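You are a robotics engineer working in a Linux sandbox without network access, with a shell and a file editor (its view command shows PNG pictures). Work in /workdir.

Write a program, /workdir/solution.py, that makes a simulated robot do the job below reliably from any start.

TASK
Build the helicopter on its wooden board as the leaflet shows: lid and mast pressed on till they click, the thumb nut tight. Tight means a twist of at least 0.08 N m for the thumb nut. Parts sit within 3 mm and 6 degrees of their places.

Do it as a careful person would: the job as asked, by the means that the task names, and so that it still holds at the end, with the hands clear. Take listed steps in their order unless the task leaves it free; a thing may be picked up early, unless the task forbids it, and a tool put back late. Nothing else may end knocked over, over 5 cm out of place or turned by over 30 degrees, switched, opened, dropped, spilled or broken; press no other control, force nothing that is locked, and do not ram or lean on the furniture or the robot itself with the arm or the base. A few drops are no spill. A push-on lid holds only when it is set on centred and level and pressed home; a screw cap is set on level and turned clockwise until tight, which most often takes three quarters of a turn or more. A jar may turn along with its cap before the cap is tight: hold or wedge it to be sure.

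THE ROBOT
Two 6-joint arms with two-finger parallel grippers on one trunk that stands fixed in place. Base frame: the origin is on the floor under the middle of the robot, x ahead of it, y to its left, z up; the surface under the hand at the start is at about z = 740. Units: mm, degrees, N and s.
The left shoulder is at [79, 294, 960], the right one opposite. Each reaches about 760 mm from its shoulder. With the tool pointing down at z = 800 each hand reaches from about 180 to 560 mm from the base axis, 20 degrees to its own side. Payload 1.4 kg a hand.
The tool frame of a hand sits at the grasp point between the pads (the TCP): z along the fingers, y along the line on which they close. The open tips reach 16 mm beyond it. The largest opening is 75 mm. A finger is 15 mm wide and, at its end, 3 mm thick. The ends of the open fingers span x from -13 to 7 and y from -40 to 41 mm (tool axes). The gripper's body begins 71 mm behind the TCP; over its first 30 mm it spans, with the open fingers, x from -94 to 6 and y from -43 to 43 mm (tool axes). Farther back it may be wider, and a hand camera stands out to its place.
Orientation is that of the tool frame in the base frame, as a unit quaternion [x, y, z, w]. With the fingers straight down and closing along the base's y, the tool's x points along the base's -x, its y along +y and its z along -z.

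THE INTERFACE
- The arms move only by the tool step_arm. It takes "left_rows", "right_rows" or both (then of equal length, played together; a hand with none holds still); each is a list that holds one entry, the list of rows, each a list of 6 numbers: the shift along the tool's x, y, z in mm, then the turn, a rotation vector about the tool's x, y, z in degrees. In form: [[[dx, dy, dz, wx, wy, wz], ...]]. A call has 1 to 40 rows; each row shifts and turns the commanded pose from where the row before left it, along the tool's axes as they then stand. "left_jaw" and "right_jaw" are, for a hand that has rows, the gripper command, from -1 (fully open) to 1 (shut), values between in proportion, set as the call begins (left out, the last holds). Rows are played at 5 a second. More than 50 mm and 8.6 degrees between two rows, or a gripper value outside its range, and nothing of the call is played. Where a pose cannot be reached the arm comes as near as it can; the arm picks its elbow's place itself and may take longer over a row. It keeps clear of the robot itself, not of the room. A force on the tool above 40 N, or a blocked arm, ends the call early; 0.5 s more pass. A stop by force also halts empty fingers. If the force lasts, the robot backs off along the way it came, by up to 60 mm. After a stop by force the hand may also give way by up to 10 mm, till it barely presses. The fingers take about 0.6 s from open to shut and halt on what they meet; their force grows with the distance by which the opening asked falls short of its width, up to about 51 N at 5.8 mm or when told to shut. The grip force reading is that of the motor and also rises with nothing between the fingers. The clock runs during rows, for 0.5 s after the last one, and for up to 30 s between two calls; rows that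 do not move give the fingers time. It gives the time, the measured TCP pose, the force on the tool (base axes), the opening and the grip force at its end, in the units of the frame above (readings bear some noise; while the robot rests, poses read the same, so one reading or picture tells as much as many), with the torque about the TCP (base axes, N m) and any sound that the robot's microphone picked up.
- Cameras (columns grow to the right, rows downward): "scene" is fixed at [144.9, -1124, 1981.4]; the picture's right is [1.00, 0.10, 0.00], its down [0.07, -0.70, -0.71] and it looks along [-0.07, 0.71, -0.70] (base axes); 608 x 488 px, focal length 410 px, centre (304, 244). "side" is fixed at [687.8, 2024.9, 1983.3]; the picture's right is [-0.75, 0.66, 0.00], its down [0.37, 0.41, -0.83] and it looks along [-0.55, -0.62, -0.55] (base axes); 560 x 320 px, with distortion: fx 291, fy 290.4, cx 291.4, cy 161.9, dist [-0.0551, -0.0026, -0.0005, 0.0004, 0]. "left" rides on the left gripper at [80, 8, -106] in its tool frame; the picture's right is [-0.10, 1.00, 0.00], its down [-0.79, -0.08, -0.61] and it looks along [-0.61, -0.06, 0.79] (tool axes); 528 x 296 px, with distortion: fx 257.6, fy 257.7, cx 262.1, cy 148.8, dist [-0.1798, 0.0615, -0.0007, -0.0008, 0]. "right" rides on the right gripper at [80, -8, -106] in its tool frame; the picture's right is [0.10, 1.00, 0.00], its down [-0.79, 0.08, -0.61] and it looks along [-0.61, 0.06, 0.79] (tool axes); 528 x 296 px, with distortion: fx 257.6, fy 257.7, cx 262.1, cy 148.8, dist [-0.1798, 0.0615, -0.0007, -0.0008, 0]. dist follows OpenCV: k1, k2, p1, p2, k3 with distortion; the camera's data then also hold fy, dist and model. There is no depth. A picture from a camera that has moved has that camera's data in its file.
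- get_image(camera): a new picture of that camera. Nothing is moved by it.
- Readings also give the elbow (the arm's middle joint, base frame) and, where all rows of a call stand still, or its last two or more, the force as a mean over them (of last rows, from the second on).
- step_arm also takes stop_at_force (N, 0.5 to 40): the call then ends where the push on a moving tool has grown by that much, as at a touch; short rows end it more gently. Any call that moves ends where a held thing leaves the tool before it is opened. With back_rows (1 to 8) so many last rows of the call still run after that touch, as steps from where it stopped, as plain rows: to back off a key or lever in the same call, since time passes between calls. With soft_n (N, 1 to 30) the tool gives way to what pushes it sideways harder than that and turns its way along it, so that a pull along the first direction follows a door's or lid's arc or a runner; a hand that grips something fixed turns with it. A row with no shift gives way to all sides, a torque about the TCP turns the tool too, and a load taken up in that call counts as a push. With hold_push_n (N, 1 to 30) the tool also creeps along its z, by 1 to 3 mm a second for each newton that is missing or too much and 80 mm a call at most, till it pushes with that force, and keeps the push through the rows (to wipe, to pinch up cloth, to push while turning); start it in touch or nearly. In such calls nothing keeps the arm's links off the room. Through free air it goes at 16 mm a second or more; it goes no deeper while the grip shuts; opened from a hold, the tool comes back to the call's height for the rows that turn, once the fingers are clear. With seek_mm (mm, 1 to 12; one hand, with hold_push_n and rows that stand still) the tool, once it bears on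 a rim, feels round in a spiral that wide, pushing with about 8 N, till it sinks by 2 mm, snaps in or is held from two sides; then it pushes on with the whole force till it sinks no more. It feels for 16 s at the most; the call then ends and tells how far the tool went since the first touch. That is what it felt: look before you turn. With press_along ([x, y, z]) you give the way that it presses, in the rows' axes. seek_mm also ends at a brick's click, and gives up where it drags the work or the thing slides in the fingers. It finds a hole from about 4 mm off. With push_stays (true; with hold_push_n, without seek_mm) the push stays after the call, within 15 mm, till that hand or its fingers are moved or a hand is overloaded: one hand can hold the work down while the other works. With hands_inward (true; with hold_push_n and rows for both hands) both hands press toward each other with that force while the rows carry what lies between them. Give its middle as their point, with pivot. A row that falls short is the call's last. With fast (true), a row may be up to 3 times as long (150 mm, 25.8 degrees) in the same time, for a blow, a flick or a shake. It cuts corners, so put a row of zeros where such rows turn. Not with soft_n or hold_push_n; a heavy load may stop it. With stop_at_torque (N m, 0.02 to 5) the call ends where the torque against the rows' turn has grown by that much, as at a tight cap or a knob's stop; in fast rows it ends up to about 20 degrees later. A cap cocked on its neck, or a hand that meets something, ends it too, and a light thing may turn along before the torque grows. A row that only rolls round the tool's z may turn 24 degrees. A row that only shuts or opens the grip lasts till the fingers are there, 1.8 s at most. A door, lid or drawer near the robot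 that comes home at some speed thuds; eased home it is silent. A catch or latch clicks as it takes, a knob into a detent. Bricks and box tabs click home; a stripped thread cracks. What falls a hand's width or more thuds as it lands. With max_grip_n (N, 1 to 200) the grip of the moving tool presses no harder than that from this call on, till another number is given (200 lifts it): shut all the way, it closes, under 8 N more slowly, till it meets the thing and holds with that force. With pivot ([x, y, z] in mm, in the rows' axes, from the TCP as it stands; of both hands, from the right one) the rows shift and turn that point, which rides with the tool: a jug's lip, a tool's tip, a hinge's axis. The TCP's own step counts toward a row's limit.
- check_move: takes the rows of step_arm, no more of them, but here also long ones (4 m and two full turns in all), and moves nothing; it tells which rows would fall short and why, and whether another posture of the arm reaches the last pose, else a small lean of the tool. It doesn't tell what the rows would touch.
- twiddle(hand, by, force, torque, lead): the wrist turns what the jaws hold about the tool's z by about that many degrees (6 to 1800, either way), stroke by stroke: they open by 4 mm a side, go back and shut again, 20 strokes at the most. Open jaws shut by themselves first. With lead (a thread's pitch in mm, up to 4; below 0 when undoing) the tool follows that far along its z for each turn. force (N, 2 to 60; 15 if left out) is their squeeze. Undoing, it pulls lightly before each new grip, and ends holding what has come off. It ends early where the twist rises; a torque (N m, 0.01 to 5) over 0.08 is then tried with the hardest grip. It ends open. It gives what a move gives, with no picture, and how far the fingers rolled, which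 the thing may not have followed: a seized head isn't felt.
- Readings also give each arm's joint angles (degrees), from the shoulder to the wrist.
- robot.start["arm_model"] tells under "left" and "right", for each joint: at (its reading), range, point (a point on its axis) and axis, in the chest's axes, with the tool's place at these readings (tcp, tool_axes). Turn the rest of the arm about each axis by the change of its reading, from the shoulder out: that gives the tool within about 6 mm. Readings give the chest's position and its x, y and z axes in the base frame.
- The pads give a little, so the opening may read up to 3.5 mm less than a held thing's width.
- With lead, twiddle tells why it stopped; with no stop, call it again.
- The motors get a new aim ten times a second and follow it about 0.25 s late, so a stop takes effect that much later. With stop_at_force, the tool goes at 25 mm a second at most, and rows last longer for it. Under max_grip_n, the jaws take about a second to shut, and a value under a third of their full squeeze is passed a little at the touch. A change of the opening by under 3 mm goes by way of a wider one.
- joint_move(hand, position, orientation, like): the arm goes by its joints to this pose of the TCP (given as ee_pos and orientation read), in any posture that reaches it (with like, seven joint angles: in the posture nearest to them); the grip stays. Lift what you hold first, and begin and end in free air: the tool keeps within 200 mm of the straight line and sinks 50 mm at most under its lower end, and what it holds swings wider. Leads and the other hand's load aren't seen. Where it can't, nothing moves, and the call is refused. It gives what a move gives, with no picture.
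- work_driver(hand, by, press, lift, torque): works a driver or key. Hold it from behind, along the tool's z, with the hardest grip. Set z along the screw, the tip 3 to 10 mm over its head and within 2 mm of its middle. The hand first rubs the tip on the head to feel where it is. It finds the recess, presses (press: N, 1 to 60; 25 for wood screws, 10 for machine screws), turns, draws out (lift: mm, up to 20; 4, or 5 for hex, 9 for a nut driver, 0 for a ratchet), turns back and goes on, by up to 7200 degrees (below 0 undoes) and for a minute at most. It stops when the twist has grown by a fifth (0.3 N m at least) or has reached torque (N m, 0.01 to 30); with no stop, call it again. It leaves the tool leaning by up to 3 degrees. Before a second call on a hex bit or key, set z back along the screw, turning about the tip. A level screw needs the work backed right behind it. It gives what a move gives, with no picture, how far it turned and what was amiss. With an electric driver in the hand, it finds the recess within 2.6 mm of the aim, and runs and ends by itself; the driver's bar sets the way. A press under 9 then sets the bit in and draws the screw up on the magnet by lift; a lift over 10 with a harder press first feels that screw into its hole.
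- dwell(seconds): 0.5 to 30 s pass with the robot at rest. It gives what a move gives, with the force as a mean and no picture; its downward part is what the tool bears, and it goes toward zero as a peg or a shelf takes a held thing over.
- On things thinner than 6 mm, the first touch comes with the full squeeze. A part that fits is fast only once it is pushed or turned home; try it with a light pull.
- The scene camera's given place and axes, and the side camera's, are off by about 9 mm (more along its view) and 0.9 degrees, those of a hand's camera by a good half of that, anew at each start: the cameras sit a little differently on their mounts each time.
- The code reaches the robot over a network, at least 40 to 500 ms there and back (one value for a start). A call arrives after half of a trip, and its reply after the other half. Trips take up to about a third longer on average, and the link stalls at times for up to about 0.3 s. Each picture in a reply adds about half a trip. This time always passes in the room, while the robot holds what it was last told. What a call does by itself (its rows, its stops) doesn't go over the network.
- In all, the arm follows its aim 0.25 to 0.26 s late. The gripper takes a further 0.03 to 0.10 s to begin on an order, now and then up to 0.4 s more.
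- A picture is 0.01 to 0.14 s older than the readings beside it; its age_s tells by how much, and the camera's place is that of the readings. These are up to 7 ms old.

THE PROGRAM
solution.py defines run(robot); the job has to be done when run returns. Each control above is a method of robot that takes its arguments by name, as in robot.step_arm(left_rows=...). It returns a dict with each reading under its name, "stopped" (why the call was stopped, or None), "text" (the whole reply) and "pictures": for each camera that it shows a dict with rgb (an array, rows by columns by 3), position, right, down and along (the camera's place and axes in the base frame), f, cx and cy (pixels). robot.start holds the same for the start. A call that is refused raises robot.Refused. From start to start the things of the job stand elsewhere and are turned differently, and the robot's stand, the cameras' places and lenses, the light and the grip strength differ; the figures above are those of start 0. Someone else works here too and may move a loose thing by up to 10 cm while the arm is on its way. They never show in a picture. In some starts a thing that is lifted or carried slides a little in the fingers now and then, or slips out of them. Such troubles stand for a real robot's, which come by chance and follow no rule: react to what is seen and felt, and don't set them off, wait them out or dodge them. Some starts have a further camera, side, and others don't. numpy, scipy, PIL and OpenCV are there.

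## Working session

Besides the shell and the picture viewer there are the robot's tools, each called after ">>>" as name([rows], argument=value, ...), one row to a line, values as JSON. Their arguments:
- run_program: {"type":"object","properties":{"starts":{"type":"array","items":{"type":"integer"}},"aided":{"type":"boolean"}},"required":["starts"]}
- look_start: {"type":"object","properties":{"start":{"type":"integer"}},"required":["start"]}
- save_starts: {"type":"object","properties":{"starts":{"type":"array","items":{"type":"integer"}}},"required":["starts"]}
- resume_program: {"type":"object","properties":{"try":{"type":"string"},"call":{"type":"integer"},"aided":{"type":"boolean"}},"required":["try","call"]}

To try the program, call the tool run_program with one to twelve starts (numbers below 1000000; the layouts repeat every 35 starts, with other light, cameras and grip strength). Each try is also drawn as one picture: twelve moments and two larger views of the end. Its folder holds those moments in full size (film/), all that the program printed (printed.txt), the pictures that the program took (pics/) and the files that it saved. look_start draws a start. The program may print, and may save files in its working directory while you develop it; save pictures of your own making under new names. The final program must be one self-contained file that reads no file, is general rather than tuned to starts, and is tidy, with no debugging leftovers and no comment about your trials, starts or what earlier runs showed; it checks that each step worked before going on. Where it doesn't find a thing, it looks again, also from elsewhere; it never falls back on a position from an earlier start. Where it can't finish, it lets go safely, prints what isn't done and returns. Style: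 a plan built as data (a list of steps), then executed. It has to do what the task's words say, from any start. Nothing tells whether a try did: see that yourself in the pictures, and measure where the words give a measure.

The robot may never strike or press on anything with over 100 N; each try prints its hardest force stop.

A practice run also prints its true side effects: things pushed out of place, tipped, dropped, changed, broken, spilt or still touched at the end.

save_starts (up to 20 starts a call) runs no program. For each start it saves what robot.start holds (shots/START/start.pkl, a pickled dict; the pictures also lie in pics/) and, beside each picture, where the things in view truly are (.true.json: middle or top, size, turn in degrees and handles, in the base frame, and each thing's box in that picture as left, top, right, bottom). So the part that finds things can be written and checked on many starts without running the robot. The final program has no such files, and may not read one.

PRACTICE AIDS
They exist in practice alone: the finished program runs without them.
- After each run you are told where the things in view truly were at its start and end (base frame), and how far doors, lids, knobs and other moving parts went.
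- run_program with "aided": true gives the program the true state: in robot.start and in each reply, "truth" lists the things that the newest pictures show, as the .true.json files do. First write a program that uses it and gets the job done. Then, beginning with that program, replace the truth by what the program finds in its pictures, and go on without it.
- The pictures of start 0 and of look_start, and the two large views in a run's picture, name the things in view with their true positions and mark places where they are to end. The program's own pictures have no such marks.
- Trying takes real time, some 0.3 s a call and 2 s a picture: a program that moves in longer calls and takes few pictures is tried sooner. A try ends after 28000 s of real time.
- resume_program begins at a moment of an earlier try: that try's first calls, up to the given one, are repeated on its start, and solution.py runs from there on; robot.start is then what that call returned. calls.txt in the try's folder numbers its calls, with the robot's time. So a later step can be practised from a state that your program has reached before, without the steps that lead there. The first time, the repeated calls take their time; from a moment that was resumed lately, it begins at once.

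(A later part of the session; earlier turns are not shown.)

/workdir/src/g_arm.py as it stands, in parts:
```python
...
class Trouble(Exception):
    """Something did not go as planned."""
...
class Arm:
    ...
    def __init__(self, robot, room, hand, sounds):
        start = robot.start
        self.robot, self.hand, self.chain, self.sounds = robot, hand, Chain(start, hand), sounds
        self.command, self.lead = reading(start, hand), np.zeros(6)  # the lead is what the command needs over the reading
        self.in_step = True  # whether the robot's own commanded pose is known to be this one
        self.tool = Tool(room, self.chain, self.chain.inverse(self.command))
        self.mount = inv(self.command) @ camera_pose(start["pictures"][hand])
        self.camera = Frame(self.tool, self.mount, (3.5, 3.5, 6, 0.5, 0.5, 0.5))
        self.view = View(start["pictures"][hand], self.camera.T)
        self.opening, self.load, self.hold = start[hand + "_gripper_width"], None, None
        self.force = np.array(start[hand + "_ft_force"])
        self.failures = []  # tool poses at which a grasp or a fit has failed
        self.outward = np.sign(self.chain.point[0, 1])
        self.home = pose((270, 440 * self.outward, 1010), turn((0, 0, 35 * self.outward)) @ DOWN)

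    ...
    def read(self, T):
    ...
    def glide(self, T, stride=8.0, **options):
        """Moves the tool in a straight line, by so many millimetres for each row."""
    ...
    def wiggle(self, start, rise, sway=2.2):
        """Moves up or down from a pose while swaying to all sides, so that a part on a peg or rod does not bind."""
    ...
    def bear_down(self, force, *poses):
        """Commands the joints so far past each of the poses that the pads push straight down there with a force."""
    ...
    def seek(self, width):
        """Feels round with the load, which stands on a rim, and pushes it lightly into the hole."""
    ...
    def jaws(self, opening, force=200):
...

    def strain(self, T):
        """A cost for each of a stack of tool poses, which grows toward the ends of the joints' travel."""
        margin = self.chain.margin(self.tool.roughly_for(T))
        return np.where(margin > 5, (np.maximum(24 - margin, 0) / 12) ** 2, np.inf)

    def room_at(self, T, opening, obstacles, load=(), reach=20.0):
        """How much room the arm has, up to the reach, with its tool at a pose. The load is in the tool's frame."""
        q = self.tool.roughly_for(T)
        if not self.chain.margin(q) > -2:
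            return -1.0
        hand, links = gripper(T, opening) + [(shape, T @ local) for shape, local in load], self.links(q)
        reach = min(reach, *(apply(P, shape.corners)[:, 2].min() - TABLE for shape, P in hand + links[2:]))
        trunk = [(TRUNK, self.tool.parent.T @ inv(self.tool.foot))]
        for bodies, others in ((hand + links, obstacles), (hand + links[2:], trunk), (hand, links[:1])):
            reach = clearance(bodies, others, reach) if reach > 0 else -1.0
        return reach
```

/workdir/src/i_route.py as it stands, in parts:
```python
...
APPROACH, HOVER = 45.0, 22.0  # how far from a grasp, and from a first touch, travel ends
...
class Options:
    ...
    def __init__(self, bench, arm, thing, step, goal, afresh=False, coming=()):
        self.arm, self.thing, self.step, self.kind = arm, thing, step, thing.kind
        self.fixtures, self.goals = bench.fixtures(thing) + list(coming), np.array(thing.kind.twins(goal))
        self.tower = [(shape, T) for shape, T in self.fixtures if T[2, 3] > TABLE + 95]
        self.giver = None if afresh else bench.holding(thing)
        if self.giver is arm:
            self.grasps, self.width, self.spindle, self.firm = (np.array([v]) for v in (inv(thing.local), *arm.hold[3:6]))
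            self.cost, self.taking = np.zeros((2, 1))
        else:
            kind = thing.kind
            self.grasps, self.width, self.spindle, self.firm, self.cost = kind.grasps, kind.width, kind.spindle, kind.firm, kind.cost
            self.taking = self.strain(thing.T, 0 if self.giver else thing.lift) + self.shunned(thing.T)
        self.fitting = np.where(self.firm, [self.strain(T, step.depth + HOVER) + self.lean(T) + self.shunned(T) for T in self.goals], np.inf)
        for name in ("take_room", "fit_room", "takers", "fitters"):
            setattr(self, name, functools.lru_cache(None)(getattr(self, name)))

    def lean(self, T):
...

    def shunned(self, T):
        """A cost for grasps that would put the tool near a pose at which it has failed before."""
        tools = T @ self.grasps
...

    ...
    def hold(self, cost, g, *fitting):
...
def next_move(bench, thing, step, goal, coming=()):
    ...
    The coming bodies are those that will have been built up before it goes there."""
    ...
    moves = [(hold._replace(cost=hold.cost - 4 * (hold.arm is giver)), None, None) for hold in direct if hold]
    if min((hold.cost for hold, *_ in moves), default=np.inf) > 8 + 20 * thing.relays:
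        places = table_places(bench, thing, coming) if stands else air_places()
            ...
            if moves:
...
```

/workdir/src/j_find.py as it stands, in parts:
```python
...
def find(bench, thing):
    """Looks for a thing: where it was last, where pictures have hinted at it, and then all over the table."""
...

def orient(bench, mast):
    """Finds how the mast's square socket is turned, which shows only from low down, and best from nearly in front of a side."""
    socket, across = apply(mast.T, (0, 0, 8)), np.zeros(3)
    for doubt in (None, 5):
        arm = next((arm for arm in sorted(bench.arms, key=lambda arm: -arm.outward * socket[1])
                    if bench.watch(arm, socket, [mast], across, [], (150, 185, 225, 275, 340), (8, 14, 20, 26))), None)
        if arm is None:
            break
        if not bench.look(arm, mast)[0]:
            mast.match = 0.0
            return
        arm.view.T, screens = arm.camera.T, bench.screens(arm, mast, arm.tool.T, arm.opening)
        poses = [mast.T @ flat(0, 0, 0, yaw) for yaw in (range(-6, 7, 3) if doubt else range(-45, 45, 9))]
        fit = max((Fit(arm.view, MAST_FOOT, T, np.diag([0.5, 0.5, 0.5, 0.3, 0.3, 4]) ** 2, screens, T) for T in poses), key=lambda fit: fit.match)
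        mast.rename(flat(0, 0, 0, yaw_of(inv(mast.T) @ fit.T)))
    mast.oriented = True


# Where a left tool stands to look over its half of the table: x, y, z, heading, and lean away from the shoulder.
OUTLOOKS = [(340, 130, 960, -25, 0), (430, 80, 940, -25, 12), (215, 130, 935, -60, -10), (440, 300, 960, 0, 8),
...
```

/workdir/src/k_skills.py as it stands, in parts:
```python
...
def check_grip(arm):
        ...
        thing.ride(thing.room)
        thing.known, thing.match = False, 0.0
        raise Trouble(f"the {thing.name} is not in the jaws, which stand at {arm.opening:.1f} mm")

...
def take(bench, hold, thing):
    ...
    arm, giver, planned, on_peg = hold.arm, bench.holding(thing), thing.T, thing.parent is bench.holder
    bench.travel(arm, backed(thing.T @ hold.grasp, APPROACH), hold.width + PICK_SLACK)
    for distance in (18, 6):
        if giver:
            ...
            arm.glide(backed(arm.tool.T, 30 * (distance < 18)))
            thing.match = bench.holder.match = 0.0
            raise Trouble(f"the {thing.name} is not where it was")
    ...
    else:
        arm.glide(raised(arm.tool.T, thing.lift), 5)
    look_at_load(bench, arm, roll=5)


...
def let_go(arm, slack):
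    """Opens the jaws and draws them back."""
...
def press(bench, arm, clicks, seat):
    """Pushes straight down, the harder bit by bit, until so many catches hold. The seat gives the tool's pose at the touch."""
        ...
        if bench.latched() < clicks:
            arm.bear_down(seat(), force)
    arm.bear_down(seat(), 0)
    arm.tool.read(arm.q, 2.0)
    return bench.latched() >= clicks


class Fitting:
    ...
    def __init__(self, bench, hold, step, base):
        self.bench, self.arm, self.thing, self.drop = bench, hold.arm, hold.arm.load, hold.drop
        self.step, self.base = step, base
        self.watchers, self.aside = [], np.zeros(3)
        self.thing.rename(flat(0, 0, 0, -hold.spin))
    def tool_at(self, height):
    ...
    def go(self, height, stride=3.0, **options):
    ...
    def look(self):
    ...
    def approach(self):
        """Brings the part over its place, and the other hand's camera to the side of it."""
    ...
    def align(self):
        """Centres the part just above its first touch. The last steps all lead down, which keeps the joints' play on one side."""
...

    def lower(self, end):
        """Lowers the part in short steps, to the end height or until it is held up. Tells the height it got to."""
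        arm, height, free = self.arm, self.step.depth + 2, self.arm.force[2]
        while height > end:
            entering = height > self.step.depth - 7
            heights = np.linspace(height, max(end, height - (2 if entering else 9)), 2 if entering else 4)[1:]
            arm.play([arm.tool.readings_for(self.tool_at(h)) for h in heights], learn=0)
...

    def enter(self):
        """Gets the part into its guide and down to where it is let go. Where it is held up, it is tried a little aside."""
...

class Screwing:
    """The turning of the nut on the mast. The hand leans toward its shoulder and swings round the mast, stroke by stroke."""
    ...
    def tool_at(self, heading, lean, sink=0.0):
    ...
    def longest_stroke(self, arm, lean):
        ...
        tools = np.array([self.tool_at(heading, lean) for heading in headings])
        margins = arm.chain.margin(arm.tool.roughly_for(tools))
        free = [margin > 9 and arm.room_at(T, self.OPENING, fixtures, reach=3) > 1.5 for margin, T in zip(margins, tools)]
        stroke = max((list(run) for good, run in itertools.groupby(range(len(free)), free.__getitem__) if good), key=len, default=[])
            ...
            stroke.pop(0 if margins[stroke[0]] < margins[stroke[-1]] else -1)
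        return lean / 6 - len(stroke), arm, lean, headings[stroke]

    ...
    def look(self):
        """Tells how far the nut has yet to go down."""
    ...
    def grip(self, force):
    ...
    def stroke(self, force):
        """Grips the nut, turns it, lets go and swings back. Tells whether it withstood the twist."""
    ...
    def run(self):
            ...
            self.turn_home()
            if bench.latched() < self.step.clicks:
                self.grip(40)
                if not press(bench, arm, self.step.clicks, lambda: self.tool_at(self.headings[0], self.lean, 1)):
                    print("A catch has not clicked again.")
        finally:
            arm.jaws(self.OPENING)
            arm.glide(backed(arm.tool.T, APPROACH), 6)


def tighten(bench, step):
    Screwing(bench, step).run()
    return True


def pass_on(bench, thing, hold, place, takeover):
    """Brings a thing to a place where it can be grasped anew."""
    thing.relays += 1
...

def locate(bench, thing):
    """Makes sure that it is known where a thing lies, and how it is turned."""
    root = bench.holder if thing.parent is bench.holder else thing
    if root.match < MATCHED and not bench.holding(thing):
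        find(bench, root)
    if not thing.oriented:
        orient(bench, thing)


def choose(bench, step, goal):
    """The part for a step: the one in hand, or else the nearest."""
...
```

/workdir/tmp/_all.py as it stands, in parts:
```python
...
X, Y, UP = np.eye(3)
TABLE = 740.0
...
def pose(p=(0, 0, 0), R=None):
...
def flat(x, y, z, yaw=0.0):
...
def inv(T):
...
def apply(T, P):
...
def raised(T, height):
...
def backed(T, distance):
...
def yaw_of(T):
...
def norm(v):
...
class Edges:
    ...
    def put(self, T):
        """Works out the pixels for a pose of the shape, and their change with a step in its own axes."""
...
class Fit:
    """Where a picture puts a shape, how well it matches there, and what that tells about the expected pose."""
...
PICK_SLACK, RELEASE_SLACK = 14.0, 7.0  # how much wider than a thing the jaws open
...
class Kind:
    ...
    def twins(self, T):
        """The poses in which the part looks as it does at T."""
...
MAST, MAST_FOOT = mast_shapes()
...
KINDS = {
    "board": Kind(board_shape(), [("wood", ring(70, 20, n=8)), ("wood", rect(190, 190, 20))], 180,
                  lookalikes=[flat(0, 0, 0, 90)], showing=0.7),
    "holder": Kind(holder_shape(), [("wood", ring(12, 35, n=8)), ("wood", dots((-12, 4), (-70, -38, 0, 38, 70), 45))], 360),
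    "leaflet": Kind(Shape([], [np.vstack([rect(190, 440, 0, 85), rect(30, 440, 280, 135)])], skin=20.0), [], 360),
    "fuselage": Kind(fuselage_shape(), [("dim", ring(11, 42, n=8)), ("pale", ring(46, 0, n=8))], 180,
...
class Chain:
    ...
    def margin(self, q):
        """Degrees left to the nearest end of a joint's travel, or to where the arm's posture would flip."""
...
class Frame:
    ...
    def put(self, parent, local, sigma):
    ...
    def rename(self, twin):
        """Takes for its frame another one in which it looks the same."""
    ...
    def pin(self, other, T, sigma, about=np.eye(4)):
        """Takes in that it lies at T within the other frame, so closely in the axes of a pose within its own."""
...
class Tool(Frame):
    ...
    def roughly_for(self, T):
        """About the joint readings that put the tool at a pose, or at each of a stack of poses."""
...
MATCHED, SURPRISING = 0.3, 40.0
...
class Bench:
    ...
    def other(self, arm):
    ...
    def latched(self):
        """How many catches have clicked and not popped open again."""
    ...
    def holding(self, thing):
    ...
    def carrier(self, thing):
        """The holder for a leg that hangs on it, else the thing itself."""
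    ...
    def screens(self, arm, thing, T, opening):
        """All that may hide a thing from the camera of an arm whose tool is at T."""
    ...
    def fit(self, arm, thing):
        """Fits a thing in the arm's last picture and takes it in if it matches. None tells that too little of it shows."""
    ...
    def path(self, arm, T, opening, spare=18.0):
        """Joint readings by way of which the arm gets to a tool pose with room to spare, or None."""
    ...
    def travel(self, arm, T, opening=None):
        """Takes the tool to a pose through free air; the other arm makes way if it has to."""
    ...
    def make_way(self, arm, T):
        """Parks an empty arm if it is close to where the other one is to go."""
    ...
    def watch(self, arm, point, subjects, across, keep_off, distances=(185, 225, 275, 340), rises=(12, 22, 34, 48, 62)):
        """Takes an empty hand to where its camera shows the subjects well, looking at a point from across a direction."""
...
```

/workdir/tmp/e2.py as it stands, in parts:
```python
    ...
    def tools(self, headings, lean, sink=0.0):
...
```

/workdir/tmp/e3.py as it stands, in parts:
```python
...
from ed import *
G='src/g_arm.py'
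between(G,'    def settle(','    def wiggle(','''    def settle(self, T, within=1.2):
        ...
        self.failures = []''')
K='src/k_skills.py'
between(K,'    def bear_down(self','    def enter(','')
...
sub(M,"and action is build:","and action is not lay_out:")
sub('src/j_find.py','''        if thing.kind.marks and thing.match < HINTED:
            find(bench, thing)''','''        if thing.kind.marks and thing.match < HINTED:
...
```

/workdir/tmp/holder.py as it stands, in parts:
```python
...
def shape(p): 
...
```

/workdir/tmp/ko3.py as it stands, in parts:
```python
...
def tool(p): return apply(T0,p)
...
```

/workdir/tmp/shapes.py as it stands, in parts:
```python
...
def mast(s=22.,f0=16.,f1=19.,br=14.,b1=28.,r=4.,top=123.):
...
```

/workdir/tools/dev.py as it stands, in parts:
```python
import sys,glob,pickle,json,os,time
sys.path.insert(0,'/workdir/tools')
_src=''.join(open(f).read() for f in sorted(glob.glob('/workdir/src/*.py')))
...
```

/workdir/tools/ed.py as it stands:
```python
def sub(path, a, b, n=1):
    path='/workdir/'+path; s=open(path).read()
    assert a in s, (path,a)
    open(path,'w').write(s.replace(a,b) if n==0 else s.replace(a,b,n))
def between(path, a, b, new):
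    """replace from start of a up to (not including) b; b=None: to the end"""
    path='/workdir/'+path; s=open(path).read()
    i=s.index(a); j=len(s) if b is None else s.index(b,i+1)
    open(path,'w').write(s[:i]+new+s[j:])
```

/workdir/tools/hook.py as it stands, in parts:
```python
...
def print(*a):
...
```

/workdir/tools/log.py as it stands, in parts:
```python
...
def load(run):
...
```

```bash
cd /workdir; cat src/e_kin.py; sed -n 1,143p src/b_shape.py | grep -n -E "^def |^class |    def |\"\"\"" 
```

```text
# ---------------------------------------------------------------- kinematics

JOINTS = [0, 1, 3, 4, 5, 6]
SQUARE = np.array([0.0, 0.0, 90.0, 90.0, 90.0, 0.0])
STIFFNESS = np.array([400.0, 360.0, 500.0, 17.0, 17.0, 17.0])  # N m per radian
BEAM = Shape([], [box(266, 900, 792, 858, 32)])
TRUNK = Shape([], [BEAM.corners, drum(45, 850, 1500, n=8), *(drum(58, 850, 1000, 60, y, n=10) for y in (300, -300))], skin=12.0)


class Chain:
    """An arm's joints as the readings tell them."""

    def __init__(self, start, hand):
        model = start["arm_model"][hand]
        chest = pose(start["chest position"], np.array(start["chest axes"]).T)
        self.zero = np.array(model["at"])[JOINTS]
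        self.low, self.high = np.array(model["range"])[JOINTS].T
        self.low[2] = 14.0  # the arm is straight here
        self.point = apply(chest, np.array(model["point"])[JOINTS])
        self.axis = unit(np.array(model["axis"])[JOINTS] @ chest[:3, :3].T)
        self.tool = chest @ pose(model["tcp"], Rotation.from_matrix(np.array(model["tool_axes"]).T).as_matrix())
        self.tool, (self.point, self.axis) = self.forward(SQUARE), self.joints(SQUARE)
        self.zero = SQUARE
        self.wrist = np.r_[self.point[5, :2], self.point[4, 2]]
        self.wrist_in_tool = apply(inv(self.tool), self.wrist)
        shoulder, elbow, pitch, yaw = self.point[1:5]
        self.links = [Shape([], [np.vstack([ball(*b) for b in balls])], skin=25.0) for balls in (
            ((42, shoulder), (42, elbow)),
            ((42, elbow), (38, elbow + (60, 0, 45)), (52, pitch)),
            ((52, pitch), (47, yaw + 10 * X), (42, self.wrist - 8 * UP)))]

    def moves(self, q):
        """How each link has moved from where it is at the zero angles."""
        out = [np.eye(4)]
        for point, axis, angle in zip(self.point, self.axis, q - self.zero):
            R = turn(axis * angle)
            out.append(out[-1] @ pose(point - R @ point, R))
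        return np.array(out[1:])

    def forward(self, q):
        return self.moves(q)[-1] @ self.tool

    def joints(self, q):
        M = self.moves(q)
        return np.einsum("nij,nj->ni", M[:, :3, :3], self.point) + M[:, :3, 3], np.einsum("nij,nj->ni", M[:, :3, :3], self.axis)

    def jacobian(self, q):
        """The tool's step, in its own axes, for a degree of each joint."""
        T, (points, axes) = self.forward(q), self.joints(q)
        return np.c_[np.radians(np.cross(axes, T[:3, 3] - points)) @ T[:3, :3], axes @ T[:3, :3]].T

    def torques(self, q, point, force):
        """What a force at a point does to each joint, in N m."""
        points, axes = self.joints(q)
        return (np.cross(point - points, force) * axes).sum(1) / 1000

    def weight(self, q):
        """The torque of the arm's own weight on each joint."""
        P, A = self.joints(q)
        places = np.array([P[0], (P[1] + P[2]) / 2, (P[2] + P[3]) / 2, P[4], P[5], apply(self.forward(q), (-43, 0, -90))])
        masses = np.triu(np.ones((6, 6))) * (0, 1.2, 1.0, 0.4, 0.4, 0.7)
        return (np.cross(masses @ places - masses.sum(1)[:, None] * P, -9.81 * UP) * A).sum(1) / 1000

    def inverse(self, T):
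        """Joint angles, elbow up, for a tool pose or a stack of them; not a number where the arm is too short."""
        P, A = self.point, self.axis
        x, y, z = np.moveaxis(T[..., :3, :3] @ self.wrist_in_tool + T[..., :3, 3] - P[0], -1, 0)
        swing = np.arctan2(y, x)
        R = T[..., :3, :3] @ self.tool[:3, :3].T
        cos, sin = np.cos(swing)[..., None], np.sin(swing)[..., None]
        out, across = cos * R[..., 0, :] + sin * R[..., 1, :], cos * R[..., 1, :] - sin * R[..., 0, :]
        side, roll = np.arcsin(np.clip(-across[..., 2], -1, 1)), np.arctan2(across[..., 0], across[..., 1])
        pitch = np.arctan2(out[..., 2], R[..., 2, 2])
        upper, fore, hand = (v[2] + 1j * v[0] for v in (P[2] - P[1], P[3] - P[2], self.wrist - P[3]))
        span = z + P[0, 2] - P[1, 2] + 1j * (np.hypot(x, y) + P[0, 0] - P[1, 0]) - hand * np.exp(1j * pitch)
        a, b, c = abs(upper), abs(fore), np.abs(span)
        with np.errstate(invalid="ignore"):
            shoulder = np.angle(span / upper) - np.arccos((a * a + c * c - b * b) / (2 * a * c))
            elbow = np.arccos((c * c - a * a - b * b) / (2 * a * b)) - np.angle(fore / upper)
        turns = [swing * A[0, 2], shoulder, elbow, pitch - shoulder - elbow, side * A[4, 0], roll * A[5, 2]]
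        return SQUARE + wrap(np.degrees(np.stack(turns, -1)))

    def margin(self, q):
        """Degrees left to the nearest end of a joint's travel, or to where the arm's posture would flip."""
        low, high = np.maximum(self.low, (-100, -50, 0, -180, 15, -180)), np.minimum(self.high, (100, 180, 180, 180, 165, 180))
        return np.nan_to_num(np.minimum(q - low, high - q).min(-1), nan=-90)


4:def rect(w, d, z, x=0.0, y=0.0):
8:def ring(r, z, x=0.0, y=0.0, n=24):
14:def box(w, d, z0, z1, x=0.0, y=0.0):
18:def drum(r, z0, z1, x=0.0, y=0.0, n=24):
22:def rod(r, a, b, n=16):
29:def ball(r, middle):
33:def sliced(line, spacing):
34:    """Evenly spread points along the line between two points."""
40:class Solid:
41:    """A convex piece: its planes, and its edges with the two faces that meet there."""
43:    def __init__(self, points):
57:    def distance(self, P, reach):
58:        """About how far the nearest of the points lies from this piece; below zero inside."""
65:    def hides(self, eye, P, grow):
66:        """Which of the points lie behind this piece, as seen from the eye."""
77:def passes(eye, D, middle, radius):
78:    """Which of the lines of sight pass through a ball."""
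83:class Shape:
84:    """Convex pieces whose edges show in pictures, plain ones whose edges don't, further outlines, and drawn lines."""
86:    def __init__(self, solids, plain=(), outlines=(), drawn=(), spacing=1.5, skin=3.0):
110:    def distance(self, P, reach):
114:    def hides(self, eye, P, grow):
122:def balls(bodies):
123:    """The middles and radii of balls round bodies."""
128:def clearance(bodies, others, reach=20.0):
129:    """The least distance, up to the reach, between two lists of (shape, pose)."""
```

```bash
cd /workdir; cat > tmp/e1.py <<'EOF'
import sys; sys.path.insert(0,'/workdir/tools')
from ed import *
J='src/j_find.py'
between(J,'def orient(bench, mast):','# Where a left tool','''def orient(bench, mast):
    """Finds how the mast's square socket is turned, which shows only from low down."""
    socket = apply(mast.T, (0, 0, 8))
    for arm in sorted(bench.arms, key=lambda arm: -arm.outward * socket[1]):
        if not arm.load and bench.watch(arm, socket, [mast], np.zeros(3), [], (150, 185, 225, 275, 340), (8, 14, 20, 26)):
            if not bench.look(arm, mast)[0]:
                mast.match = 0.0
                raise Trouble("the mast is not where it was")
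            arm.view.T, screens = arm.camera.T, bench.screens(arm, mast, arm.tool.T, arm.opening)
            poses = [mast.T @ flat(0, 0, 0, yaw) for yaw in range(-45, 45, 9)]
            fits = [Fit(arm.view, MAST_FOOT, T, np.diag([0.5, 0.5, 0.5, 0.3, 0.3, 4]) ** 2, screens, T) for T in poses]
            mast.rename(flat(0, 0, 0, yaw_of(inv(mast.T) @ max(fits, key=lambda fit: fit.match).T)))
            break
    mast.oriented = True


''')
K='src/k_skills.py'
sub(K,'''    bench.travel(arm, backed(thing.T @ hold.grasp, APPROACH), hold.width + PICK_SLACK)
    for distance''','''    bench.make_way(bench.other(arm), thing.T @ hold.grasp)
    bench.travel(arm, backed(thing.T @ hold.grasp, APPROACH), hold.width + PICK_SLACK)
    for distance''')
sub(K,'thing.match = bench.holder.match = 0.0','thing.match = bench.carrier(thing).match = 0.0',0)
sub(K,'''    else:
        arm.glide(raised(arm.tool.T, thing.lift), 5)
''','''    elif not thing.guided:
        arm.glide(raised(arm.tool.T, thing.lift), 5)
''')
sub(K,'arm.bear_down(seat(), force)','arm.bear_down(force, seat())')
sub(K,'arm.bear_down(seat(), 0)','arm.bear_down(0, seat())')
sub(K,'''        thing.known, thing.match = False, 0.0
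        raise''','''        thing.known, thing.guided, thing.match = False, False, 0.0
        raise''')
between(K,'    def enter(self):','class Screwing:','''    def feel(self, height):
        """Feels for the guide with the part standing on its rim. Tells the height it got to."""
        self.go(height + 1.5, learn=0)
        self.arm.seek(self.step.seek)
        self.arm.tool.read(self.arm.q, 2.0)
        return self.miss()[2]

    def work_down(self, height):
        """Sways the part down its guide for as long as it yields. Tells the height it got to."""
        while self.end + 5 < height < self.step.depth - 4:
            self.arm.wiggle(self.tool_at(height - 2), max(self.end + 2 - height, -12))
            before, height = height, self.miss()[2]
            if height > before - 3:
                break
        return height

    def enter(self):
        """Gets the part into its guide and down to where it is let go. Where it is held up, it is tried a little aside."""
        depth = self.step.depth
        rim = depth - min(3.5, depth / 2)
        for aside in ((0, 0), (0, 0), (1.1, 0), (-0.55, 1), (-0.55, -1)):
            self.aside = np.r_[aside, 0.0]
            self.align()
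            height = self.lower()
            if self.step.seek and height > rim:
                height = self.feel(height)
            height = self.work_down(height)
            if height < min(rim, max(self.end + 5, self.step.drop + 4)):
                self.look()
                if norm(self.miss()[:2]) < 4 and self.miss()[2] < depth - min(2, depth / 3):
                    self.aside = np.zeros(3)
                    return
            print(f"The {self.thing.name} was held up {height:.1f} mm above its place.")
            if height < depth - 2:
                self.arm.wiggle(self.tool_at(height), depth + 3 - height)
            self.go(depth + 17, 5)
            self.arm.tool.read(self.arm.q, 2.0)
        self.go(depth + HOVER)
        raise Trouble(f"the {self.thing.name} does not go in")

    def touch_up(self):
        """Turns a part that is already in its guide the right way, and brings it down."""
        height = max(self.miss()[2], self.drop)
        for _ in range(2):
            self.go(height, learn=0)
            self.look()
        self.work_down(height)
        self.go(self.end, learn=0)

    def seated(self, leeway):
        """Looks whether the part, let go, sits in its place. None tells that it is not seen there."""
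        thing, limit = self.thing, 1.0 if self.thing.fittings < 3 else 1.25
        thing.put(self.base, self.step.at, leeway * np.array([0.7, 0.7, 3 + self.drop / 2, 1.5, 1.5, 3 * thing.kind.shows_turn]))
        if True not in [self.bench.look(eye, thing)[0] for eye in (self.arm, *self.watchers)]:
            return None
        miss = self.miss()
        return norm(miss[:3]) < 2.6 * limit and norm(miss[3:5]) < 4 * limit and (abs(miss[5]) < 4 * limit or self.base.name != "mast")

    def confirm(self):
        """Makes sure that the part sits in its place, if need be by a look from elsewhere, and that its catch holds."""
        bench, arm, thing, step = self.bench, self.arm, self.thing, self.step
        thing.fittings += 1
        seated = self.seated(1)
        if not seated and bench.watch(arm, apply(thing.T, thing.shape.middle), [thing], arm.view.T[:3, 2], []):
            seated = self.seated(3)
        if seated is None:
            thing.guided, thing.match = False, 0.0
            with contextlib.suppress(Trouble):
                find(bench, thing)
            seated = thing.parent is self.base
            print(f"The {thing.name} does not show in its place, " + ("nor elsewhere." if seated else "but on the table."))
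        miss = self.miss()
        thing.guided = norm(miss[:2]) < 4 and miss[2] < step.depth - 2 and norm(miss[3:5]) < 12
        if not seated:
            raise Trouble(f"the {thing.name} does not sit in its place")
        if bench.latched() < step.clicks and thing.fittings < 3:
            raise Trouble(f"the {thing.name} has not clicked")
        thing.pin(self.base, step.at, (0.6, 0.6, 0.4, 0.5, 0.5, 10))
        thing.built = True

    def run(self):
        if self.thing.guided:
            self.touch_up()
        else:
            self.approach()
            self.enter()
            self.thing.guided = True
            if self.miss()[2] < self.drop - 3:
                self.go(self.drop, learn=0)
        if self.step.clicks:
            press(self.bench, self.arm, self.step.clicks, lambda: self.tool_at(max(self.miss()[2] - 1, 0)))
        let_go(self.arm, RELEASE_SLACK)
        self.confirm()


''')
sub(K,'''        self.step, self.base = step, base
        self.watchers''','''        self.step, self.base, self.end = step, base, hold.drop or -2
        self.watchers''')
sub(K,'''    def lower(self, end):
        """Lowers the part in short steps, to the end height or until it is held up. Tells the height it got to."""
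        arm, height, free = self.arm, self.step.depth + 2, self.arm.force[2]
        while height > end:
            entering = height > self.step.depth - 7
            heights = np.linspace(height, max(end, height''','''    def lower(self):
        """Lowers the part in short steps, to the end height or until it is held up. Tells the height it got to."""
        arm, height, free = self.arm, self.step.depth + 2, self.arm.force[2]
        while height > self.end:
            entering = height > self.step.depth - 7
            heights = np.linspace(height, max(self.end, height''')
sub(K,'''    arm.tool.read(arm.q, 2.0)
    return bench.latched() >= clicks
''','''    arm.tool.read(arm.q, 2.0)
''')
sub(K,'''        margins = arm.chain.margin(arm.tool.roughly_for(tools))
''','''        margins = np.min([arm.chain.margin(arm.tool.roughly_for(tools @ pose(-d * UP))) + d / 10 for d in (0, APPROACH)], axis=0)
''')
sub(K,'''        return lean / 6 - len(stroke), arm''','''        return lean / 6 - len(stroke) + 3 * np.sum(arm.shunning(tools[stroke[:1]])), arm''')
between(K,'''            if bench.latched() < self.step.clicks:
                self.grip(40)''','def pass_on','''            if bench.latched() < self.step.clicks:
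                self.grip(40)
                press(bench, arm, self.step.clicks, lambda: self.tool_at(self.headings[0], self.lean, 1))
        finally:
            arm.jaws(self.OPENING)
            arm.glide(backed(arm.tool.T, APPROACH), 6)


def tighten(bench, step):
    screwing = Screwing(bench, step)
    with screwing.arm.trying(screwing.tool_at(screwing.headings[0], screwing.lean)):
        screwing.run()
    return True


''')
between(K,'def locate(bench, thing):','def choose','''def locate(bench, thing):
    """Makes sure that it is known where a thing lies, and how it is turned."""
    if bench.carrier(thing).match < MATCHED and not bench.holding(thing):
        find(bench, bench.carrier(thing))
    if not thing.oriented:
        orient(bench, thing)


''')
G='src/g_arm.py'
sub(G,'''    def room_at(self''','''    @contextlib.contextmanager
    def trying(self, T):
        """Notes a tool pose as one to shun if what is done there fails."""
        try:
            yield
        except Trouble:
            self.failures.append(T)
            raise

    def shunning(self, T):
        """A cost for each of a stack of tool poses, which is high near those that have failed."""
        return sum(4 * np.exp(-(((T - failed)[:, :3] * (3, 3, 3, 0.025)) ** 2).sum((1, 2))) for failed in self.failures)

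    def room_at(self''')
sub(G,"        self.failures = []  # tool poses at which a grasp or a fit has failed\n","        self.failures = []\n")
R='src/i_route.py'
between(R,'    def shunned(self, T):','    def strain','')
sub(R,'self.shunned(thing.T)','arm.shunning(thing.T @ self.grasps)')
sub(R,"        self.fitting = np.where(self.firm, [self.strain(T, step.depth + HOVER) + self.lean(T) + self.shunned(T) for T in self.goals], np.inf)\n",
"""        costs = [self.strain(T, step.depth + HOVER) + self.lean(T) + arm.shunning(T @ self.grasps) for T in self.goals]
        self.fitting = np.where(self.firm, costs, np.inf)
""")
sub(R,'np.array(thing.kind.twins(goal))','np.array([goal] if thing.guided else thing.kind.twins(goal))')
sub(R,'if T[2, 3] > TABLE + 95]','if T[2, 3] > TABLE + 95 and not thing.guided]')
sub(R,'0 if self.giver else thing.lift)','0 if self.giver or thing.guided else thing.lift)')
sub(R,"    if min((hold.cost for hold, *_ in moves), default=np.inf) > 8 + 20 * thing.relays:","    if min((hold.cost for hold, *_ in moves), default=np.inf) > 8 + 20 * thing.relays and not thing.guided:")
EOF
python tmp/e1.py; sed -n '/^def build/,$p' src/k_skills.py | head -5; cat tools/dev.py | head -30; python - <<'EOF'
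import pickle,numpy as np
L=pickle.load(open('/workdir/tmp/lay.pkl','rb'))
for s in range(35):
    out=[]
    for n,T in L[s]:
        if n in('leg','board','holder'): continue
        d=min(np.hypot(T[0,3]-60,T[1,3]-y) for y in(300,-300))
        if d>640: out.append(f'{n}({T[0,3]:.0f},{T[1,3]:.0f}) {d:.0f}')
    if out: print(s,*out)
EOF
```

```text
def build(bench, step):
    """Makes one move toward a step's end: takes the part, passes it on, or fits it. Tells whether the step is done."""
    base, = bench.named(step.base)
    goal = base.T @ step.at
    thing = choose(bench, step, goal)
import sys,glob,pickle,json,os,time
sys.path.insert(0,'/workdir/tools')
_src=''.join(open(f).read() for f in sorted(glob.glob('/workdir/src/*.py')))
_f=f'/workdir/tmp/_all.py'
open(_f,'w').write(_src)
exec(compile(_src,_f,'exec'))
from mont import montage
from lay import things
np.set_printoptions(precision=2,suppress=True,linewidth=200)
def camT(p): return pose(p['position'],Rotation.from_matrix(np.c_[p['right'],p['down'],p['along']]).as_matrix())
def rd(r,h): return pose(r[h+'_ee_pos'],Rotation.from_quat(r[h+'_orientation']).as_matrix())
def start(s): return pickle.load(open(f'/workdir/shots/{s}/start.pkl','rb'))
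def overlay(view,bodies,screens=(),scale=3,crop=None,gam=0.7,pad=15,size=None,dot=12):
    E=[Edges(view,s,T,[(a,b,-.15) for a,b in bodies if b is not T]+list(screens),most=700) for s,T in bodies]
    im=(255*(view.rgb[:,:,::-1]/255)**gam).astype(np.uint8)
    x0=y0=0
    if crop is True:
        uv=np.vstack([e.uv for e in E[:1]])
        if len(uv)==0: uv=np.array([[0,0],[500,290]])
        lo=np.maximum(uv.min(0)-pad,0).astype(int); hi=np.minimum(uv.max(0)+pad,view.size).astype(int); crop=(*lo,*hi)
    if crop: x0,y0,x1,y1=crop; im=im[y0:y1,x0:x1]
    if size: scale=min(size[0]/im.shape[1],size[1]/im.shape[0])
    im=cv2.resize(im,None,fx=scale,fy=scale,interpolation=cv2.INTER_CUBIC)
    cols=[(0,0,255),(0,255,0),(255,0,255),(255,255,0),(0,255,255),(255,0,0)]
    for k,e in enumerate(E):
        for u,v in (e.uv-(x0,y0)+0.5)*scale-0.5: cv2.circle(im,(int(u*16),int(v*16)),dot,cols[k%6],-1,cv2.LINE_AA,4)
    return im
4 nut(703,-21) 701
12 cell(755,33) 745
18 red rotor(698,-432) 652
20 nut(789,-469) 748
24 spacer(654,-60) 641 nut(719,-337) 660
```

```bash
cd /workdir; cat tmp/top.py | head -30; ls shots/4/pics shots/4 | head -20; python - <<'EOF'
import sys; sys.path.insert(0,'/workdir/tools')
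from dev import *
L=pickle.load(open('/workdir/tmp/lay.pkl','rb'))
LF={4:(754,88,0),12:(746,-240,4),20:None}
ims=[]
for s in (4,12,20):
    im=np.full((700,450,3),255,np.uint8)
    def px(P): return np.c_[(P[:,0]-0)/2,(700-P[:,1])/2].astype(np.int32)
    items=list(L[s])+([('leaflet',flat(*LF[s][:2],TABLE,LF[s][2]))] if LF[s] else [])
    for n,T in items:
        cv2.polylines(im,[cv2.convexHull(px(apply(T,KINDS[n].shape.corners)))],True,(0,0,255) if n in('nut','cell') else (0,0,0),1)
        if n!='leg': cv2.putText(im,n[:5],tuple(px(T[None,:3,3])[0].tolist()),0,0.35,(200,0,0))
    for y in(300,-300): cv2.circle(im,(30,(700-y)//2),4,(0,150,0),-1); cv2.circle(im,(30,(700-y)//2),340,(0,150,0),1)
    ims.append(im[50:650])
cv2.imwrite('/workdir/tmp/v.png',np.hstack(ims))
EOF
```

```text
import sys; sys.path.insert(0,'/workdir/tools')
from dev import *
LAY=pickle.load(open('/workdir/tmp/lay.pkl','rb'))
def top(bodies,extra=(),sc=0.42):
    im=np.full((int(950*sc),int(1300*sc),3),255,np.uint8)
    px=lambda P:np.c_[(650-P[:,1])*sc,(950-P[:,0])*sc].astype(np.int32)
    for y in(300,-300):
        c=tuple(int(v) for v in px(np.array([[60,y]]))[0]); cv2.circle(im,c,int(712*sc),(200,200,255),1); cv2.circle(im,c,5,(0,0,255),-1)
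    for n,s,T in bodies:
        for so in s.solids: cv2.polylines(im,[cv2.convexHull(px(apply(T,so.points)))],True,(0,0,0),1)
        if n: cv2.putText(im,n[:3],tuple(int(v) for v in px(T[None,:3,3])[0]+5),0,0.35,(200,0,0))
    for s,T in extra:
        for so in s.solids: cv2.polylines(im,[cv2.convexHull(px(apply(T,so.points)))],True,(0,150,0),1)
    return im
if __name__=='__main__':
    LEAF={4:(754,88,0),12:(746,-240,4),24:(682,-80,-2)}
    ims=[]
    for s in (4,12,20,24,21,18):
        B=[(n,KINDS[n].shape,T) for n,T in LAY[s]]
        if s in LEAF: B.append(('',KINDS['leaflet'].shape,flat(*LEAF[s][:2],TABLE,LEAF[s][2])))
        ims.append(top(B))
    montage(ims,'/workdir/tmp/m.png',3,1,list(map(str,(4,12,20,24,21,18))))
    rows=[]
    for s in range(35):
        for n,T in LAY[s]:
            r=min(np.hypot(T[0,3]-60,T[1,3]-y) for y in(300,-300))
            if r>615: rows.append((round(r),s,n))
    print(sorted(rows)[::-1])
shots/4:
pics
start.pkl

shots/4/pics:
000_left.json
000_left.png
000_left.true.json
000_right.json
000_right.png
000_right.true.json
000_scene.json
000_scene.png
000_scene.true.json
000_side.json
000_side.png
000_side.true.json
```

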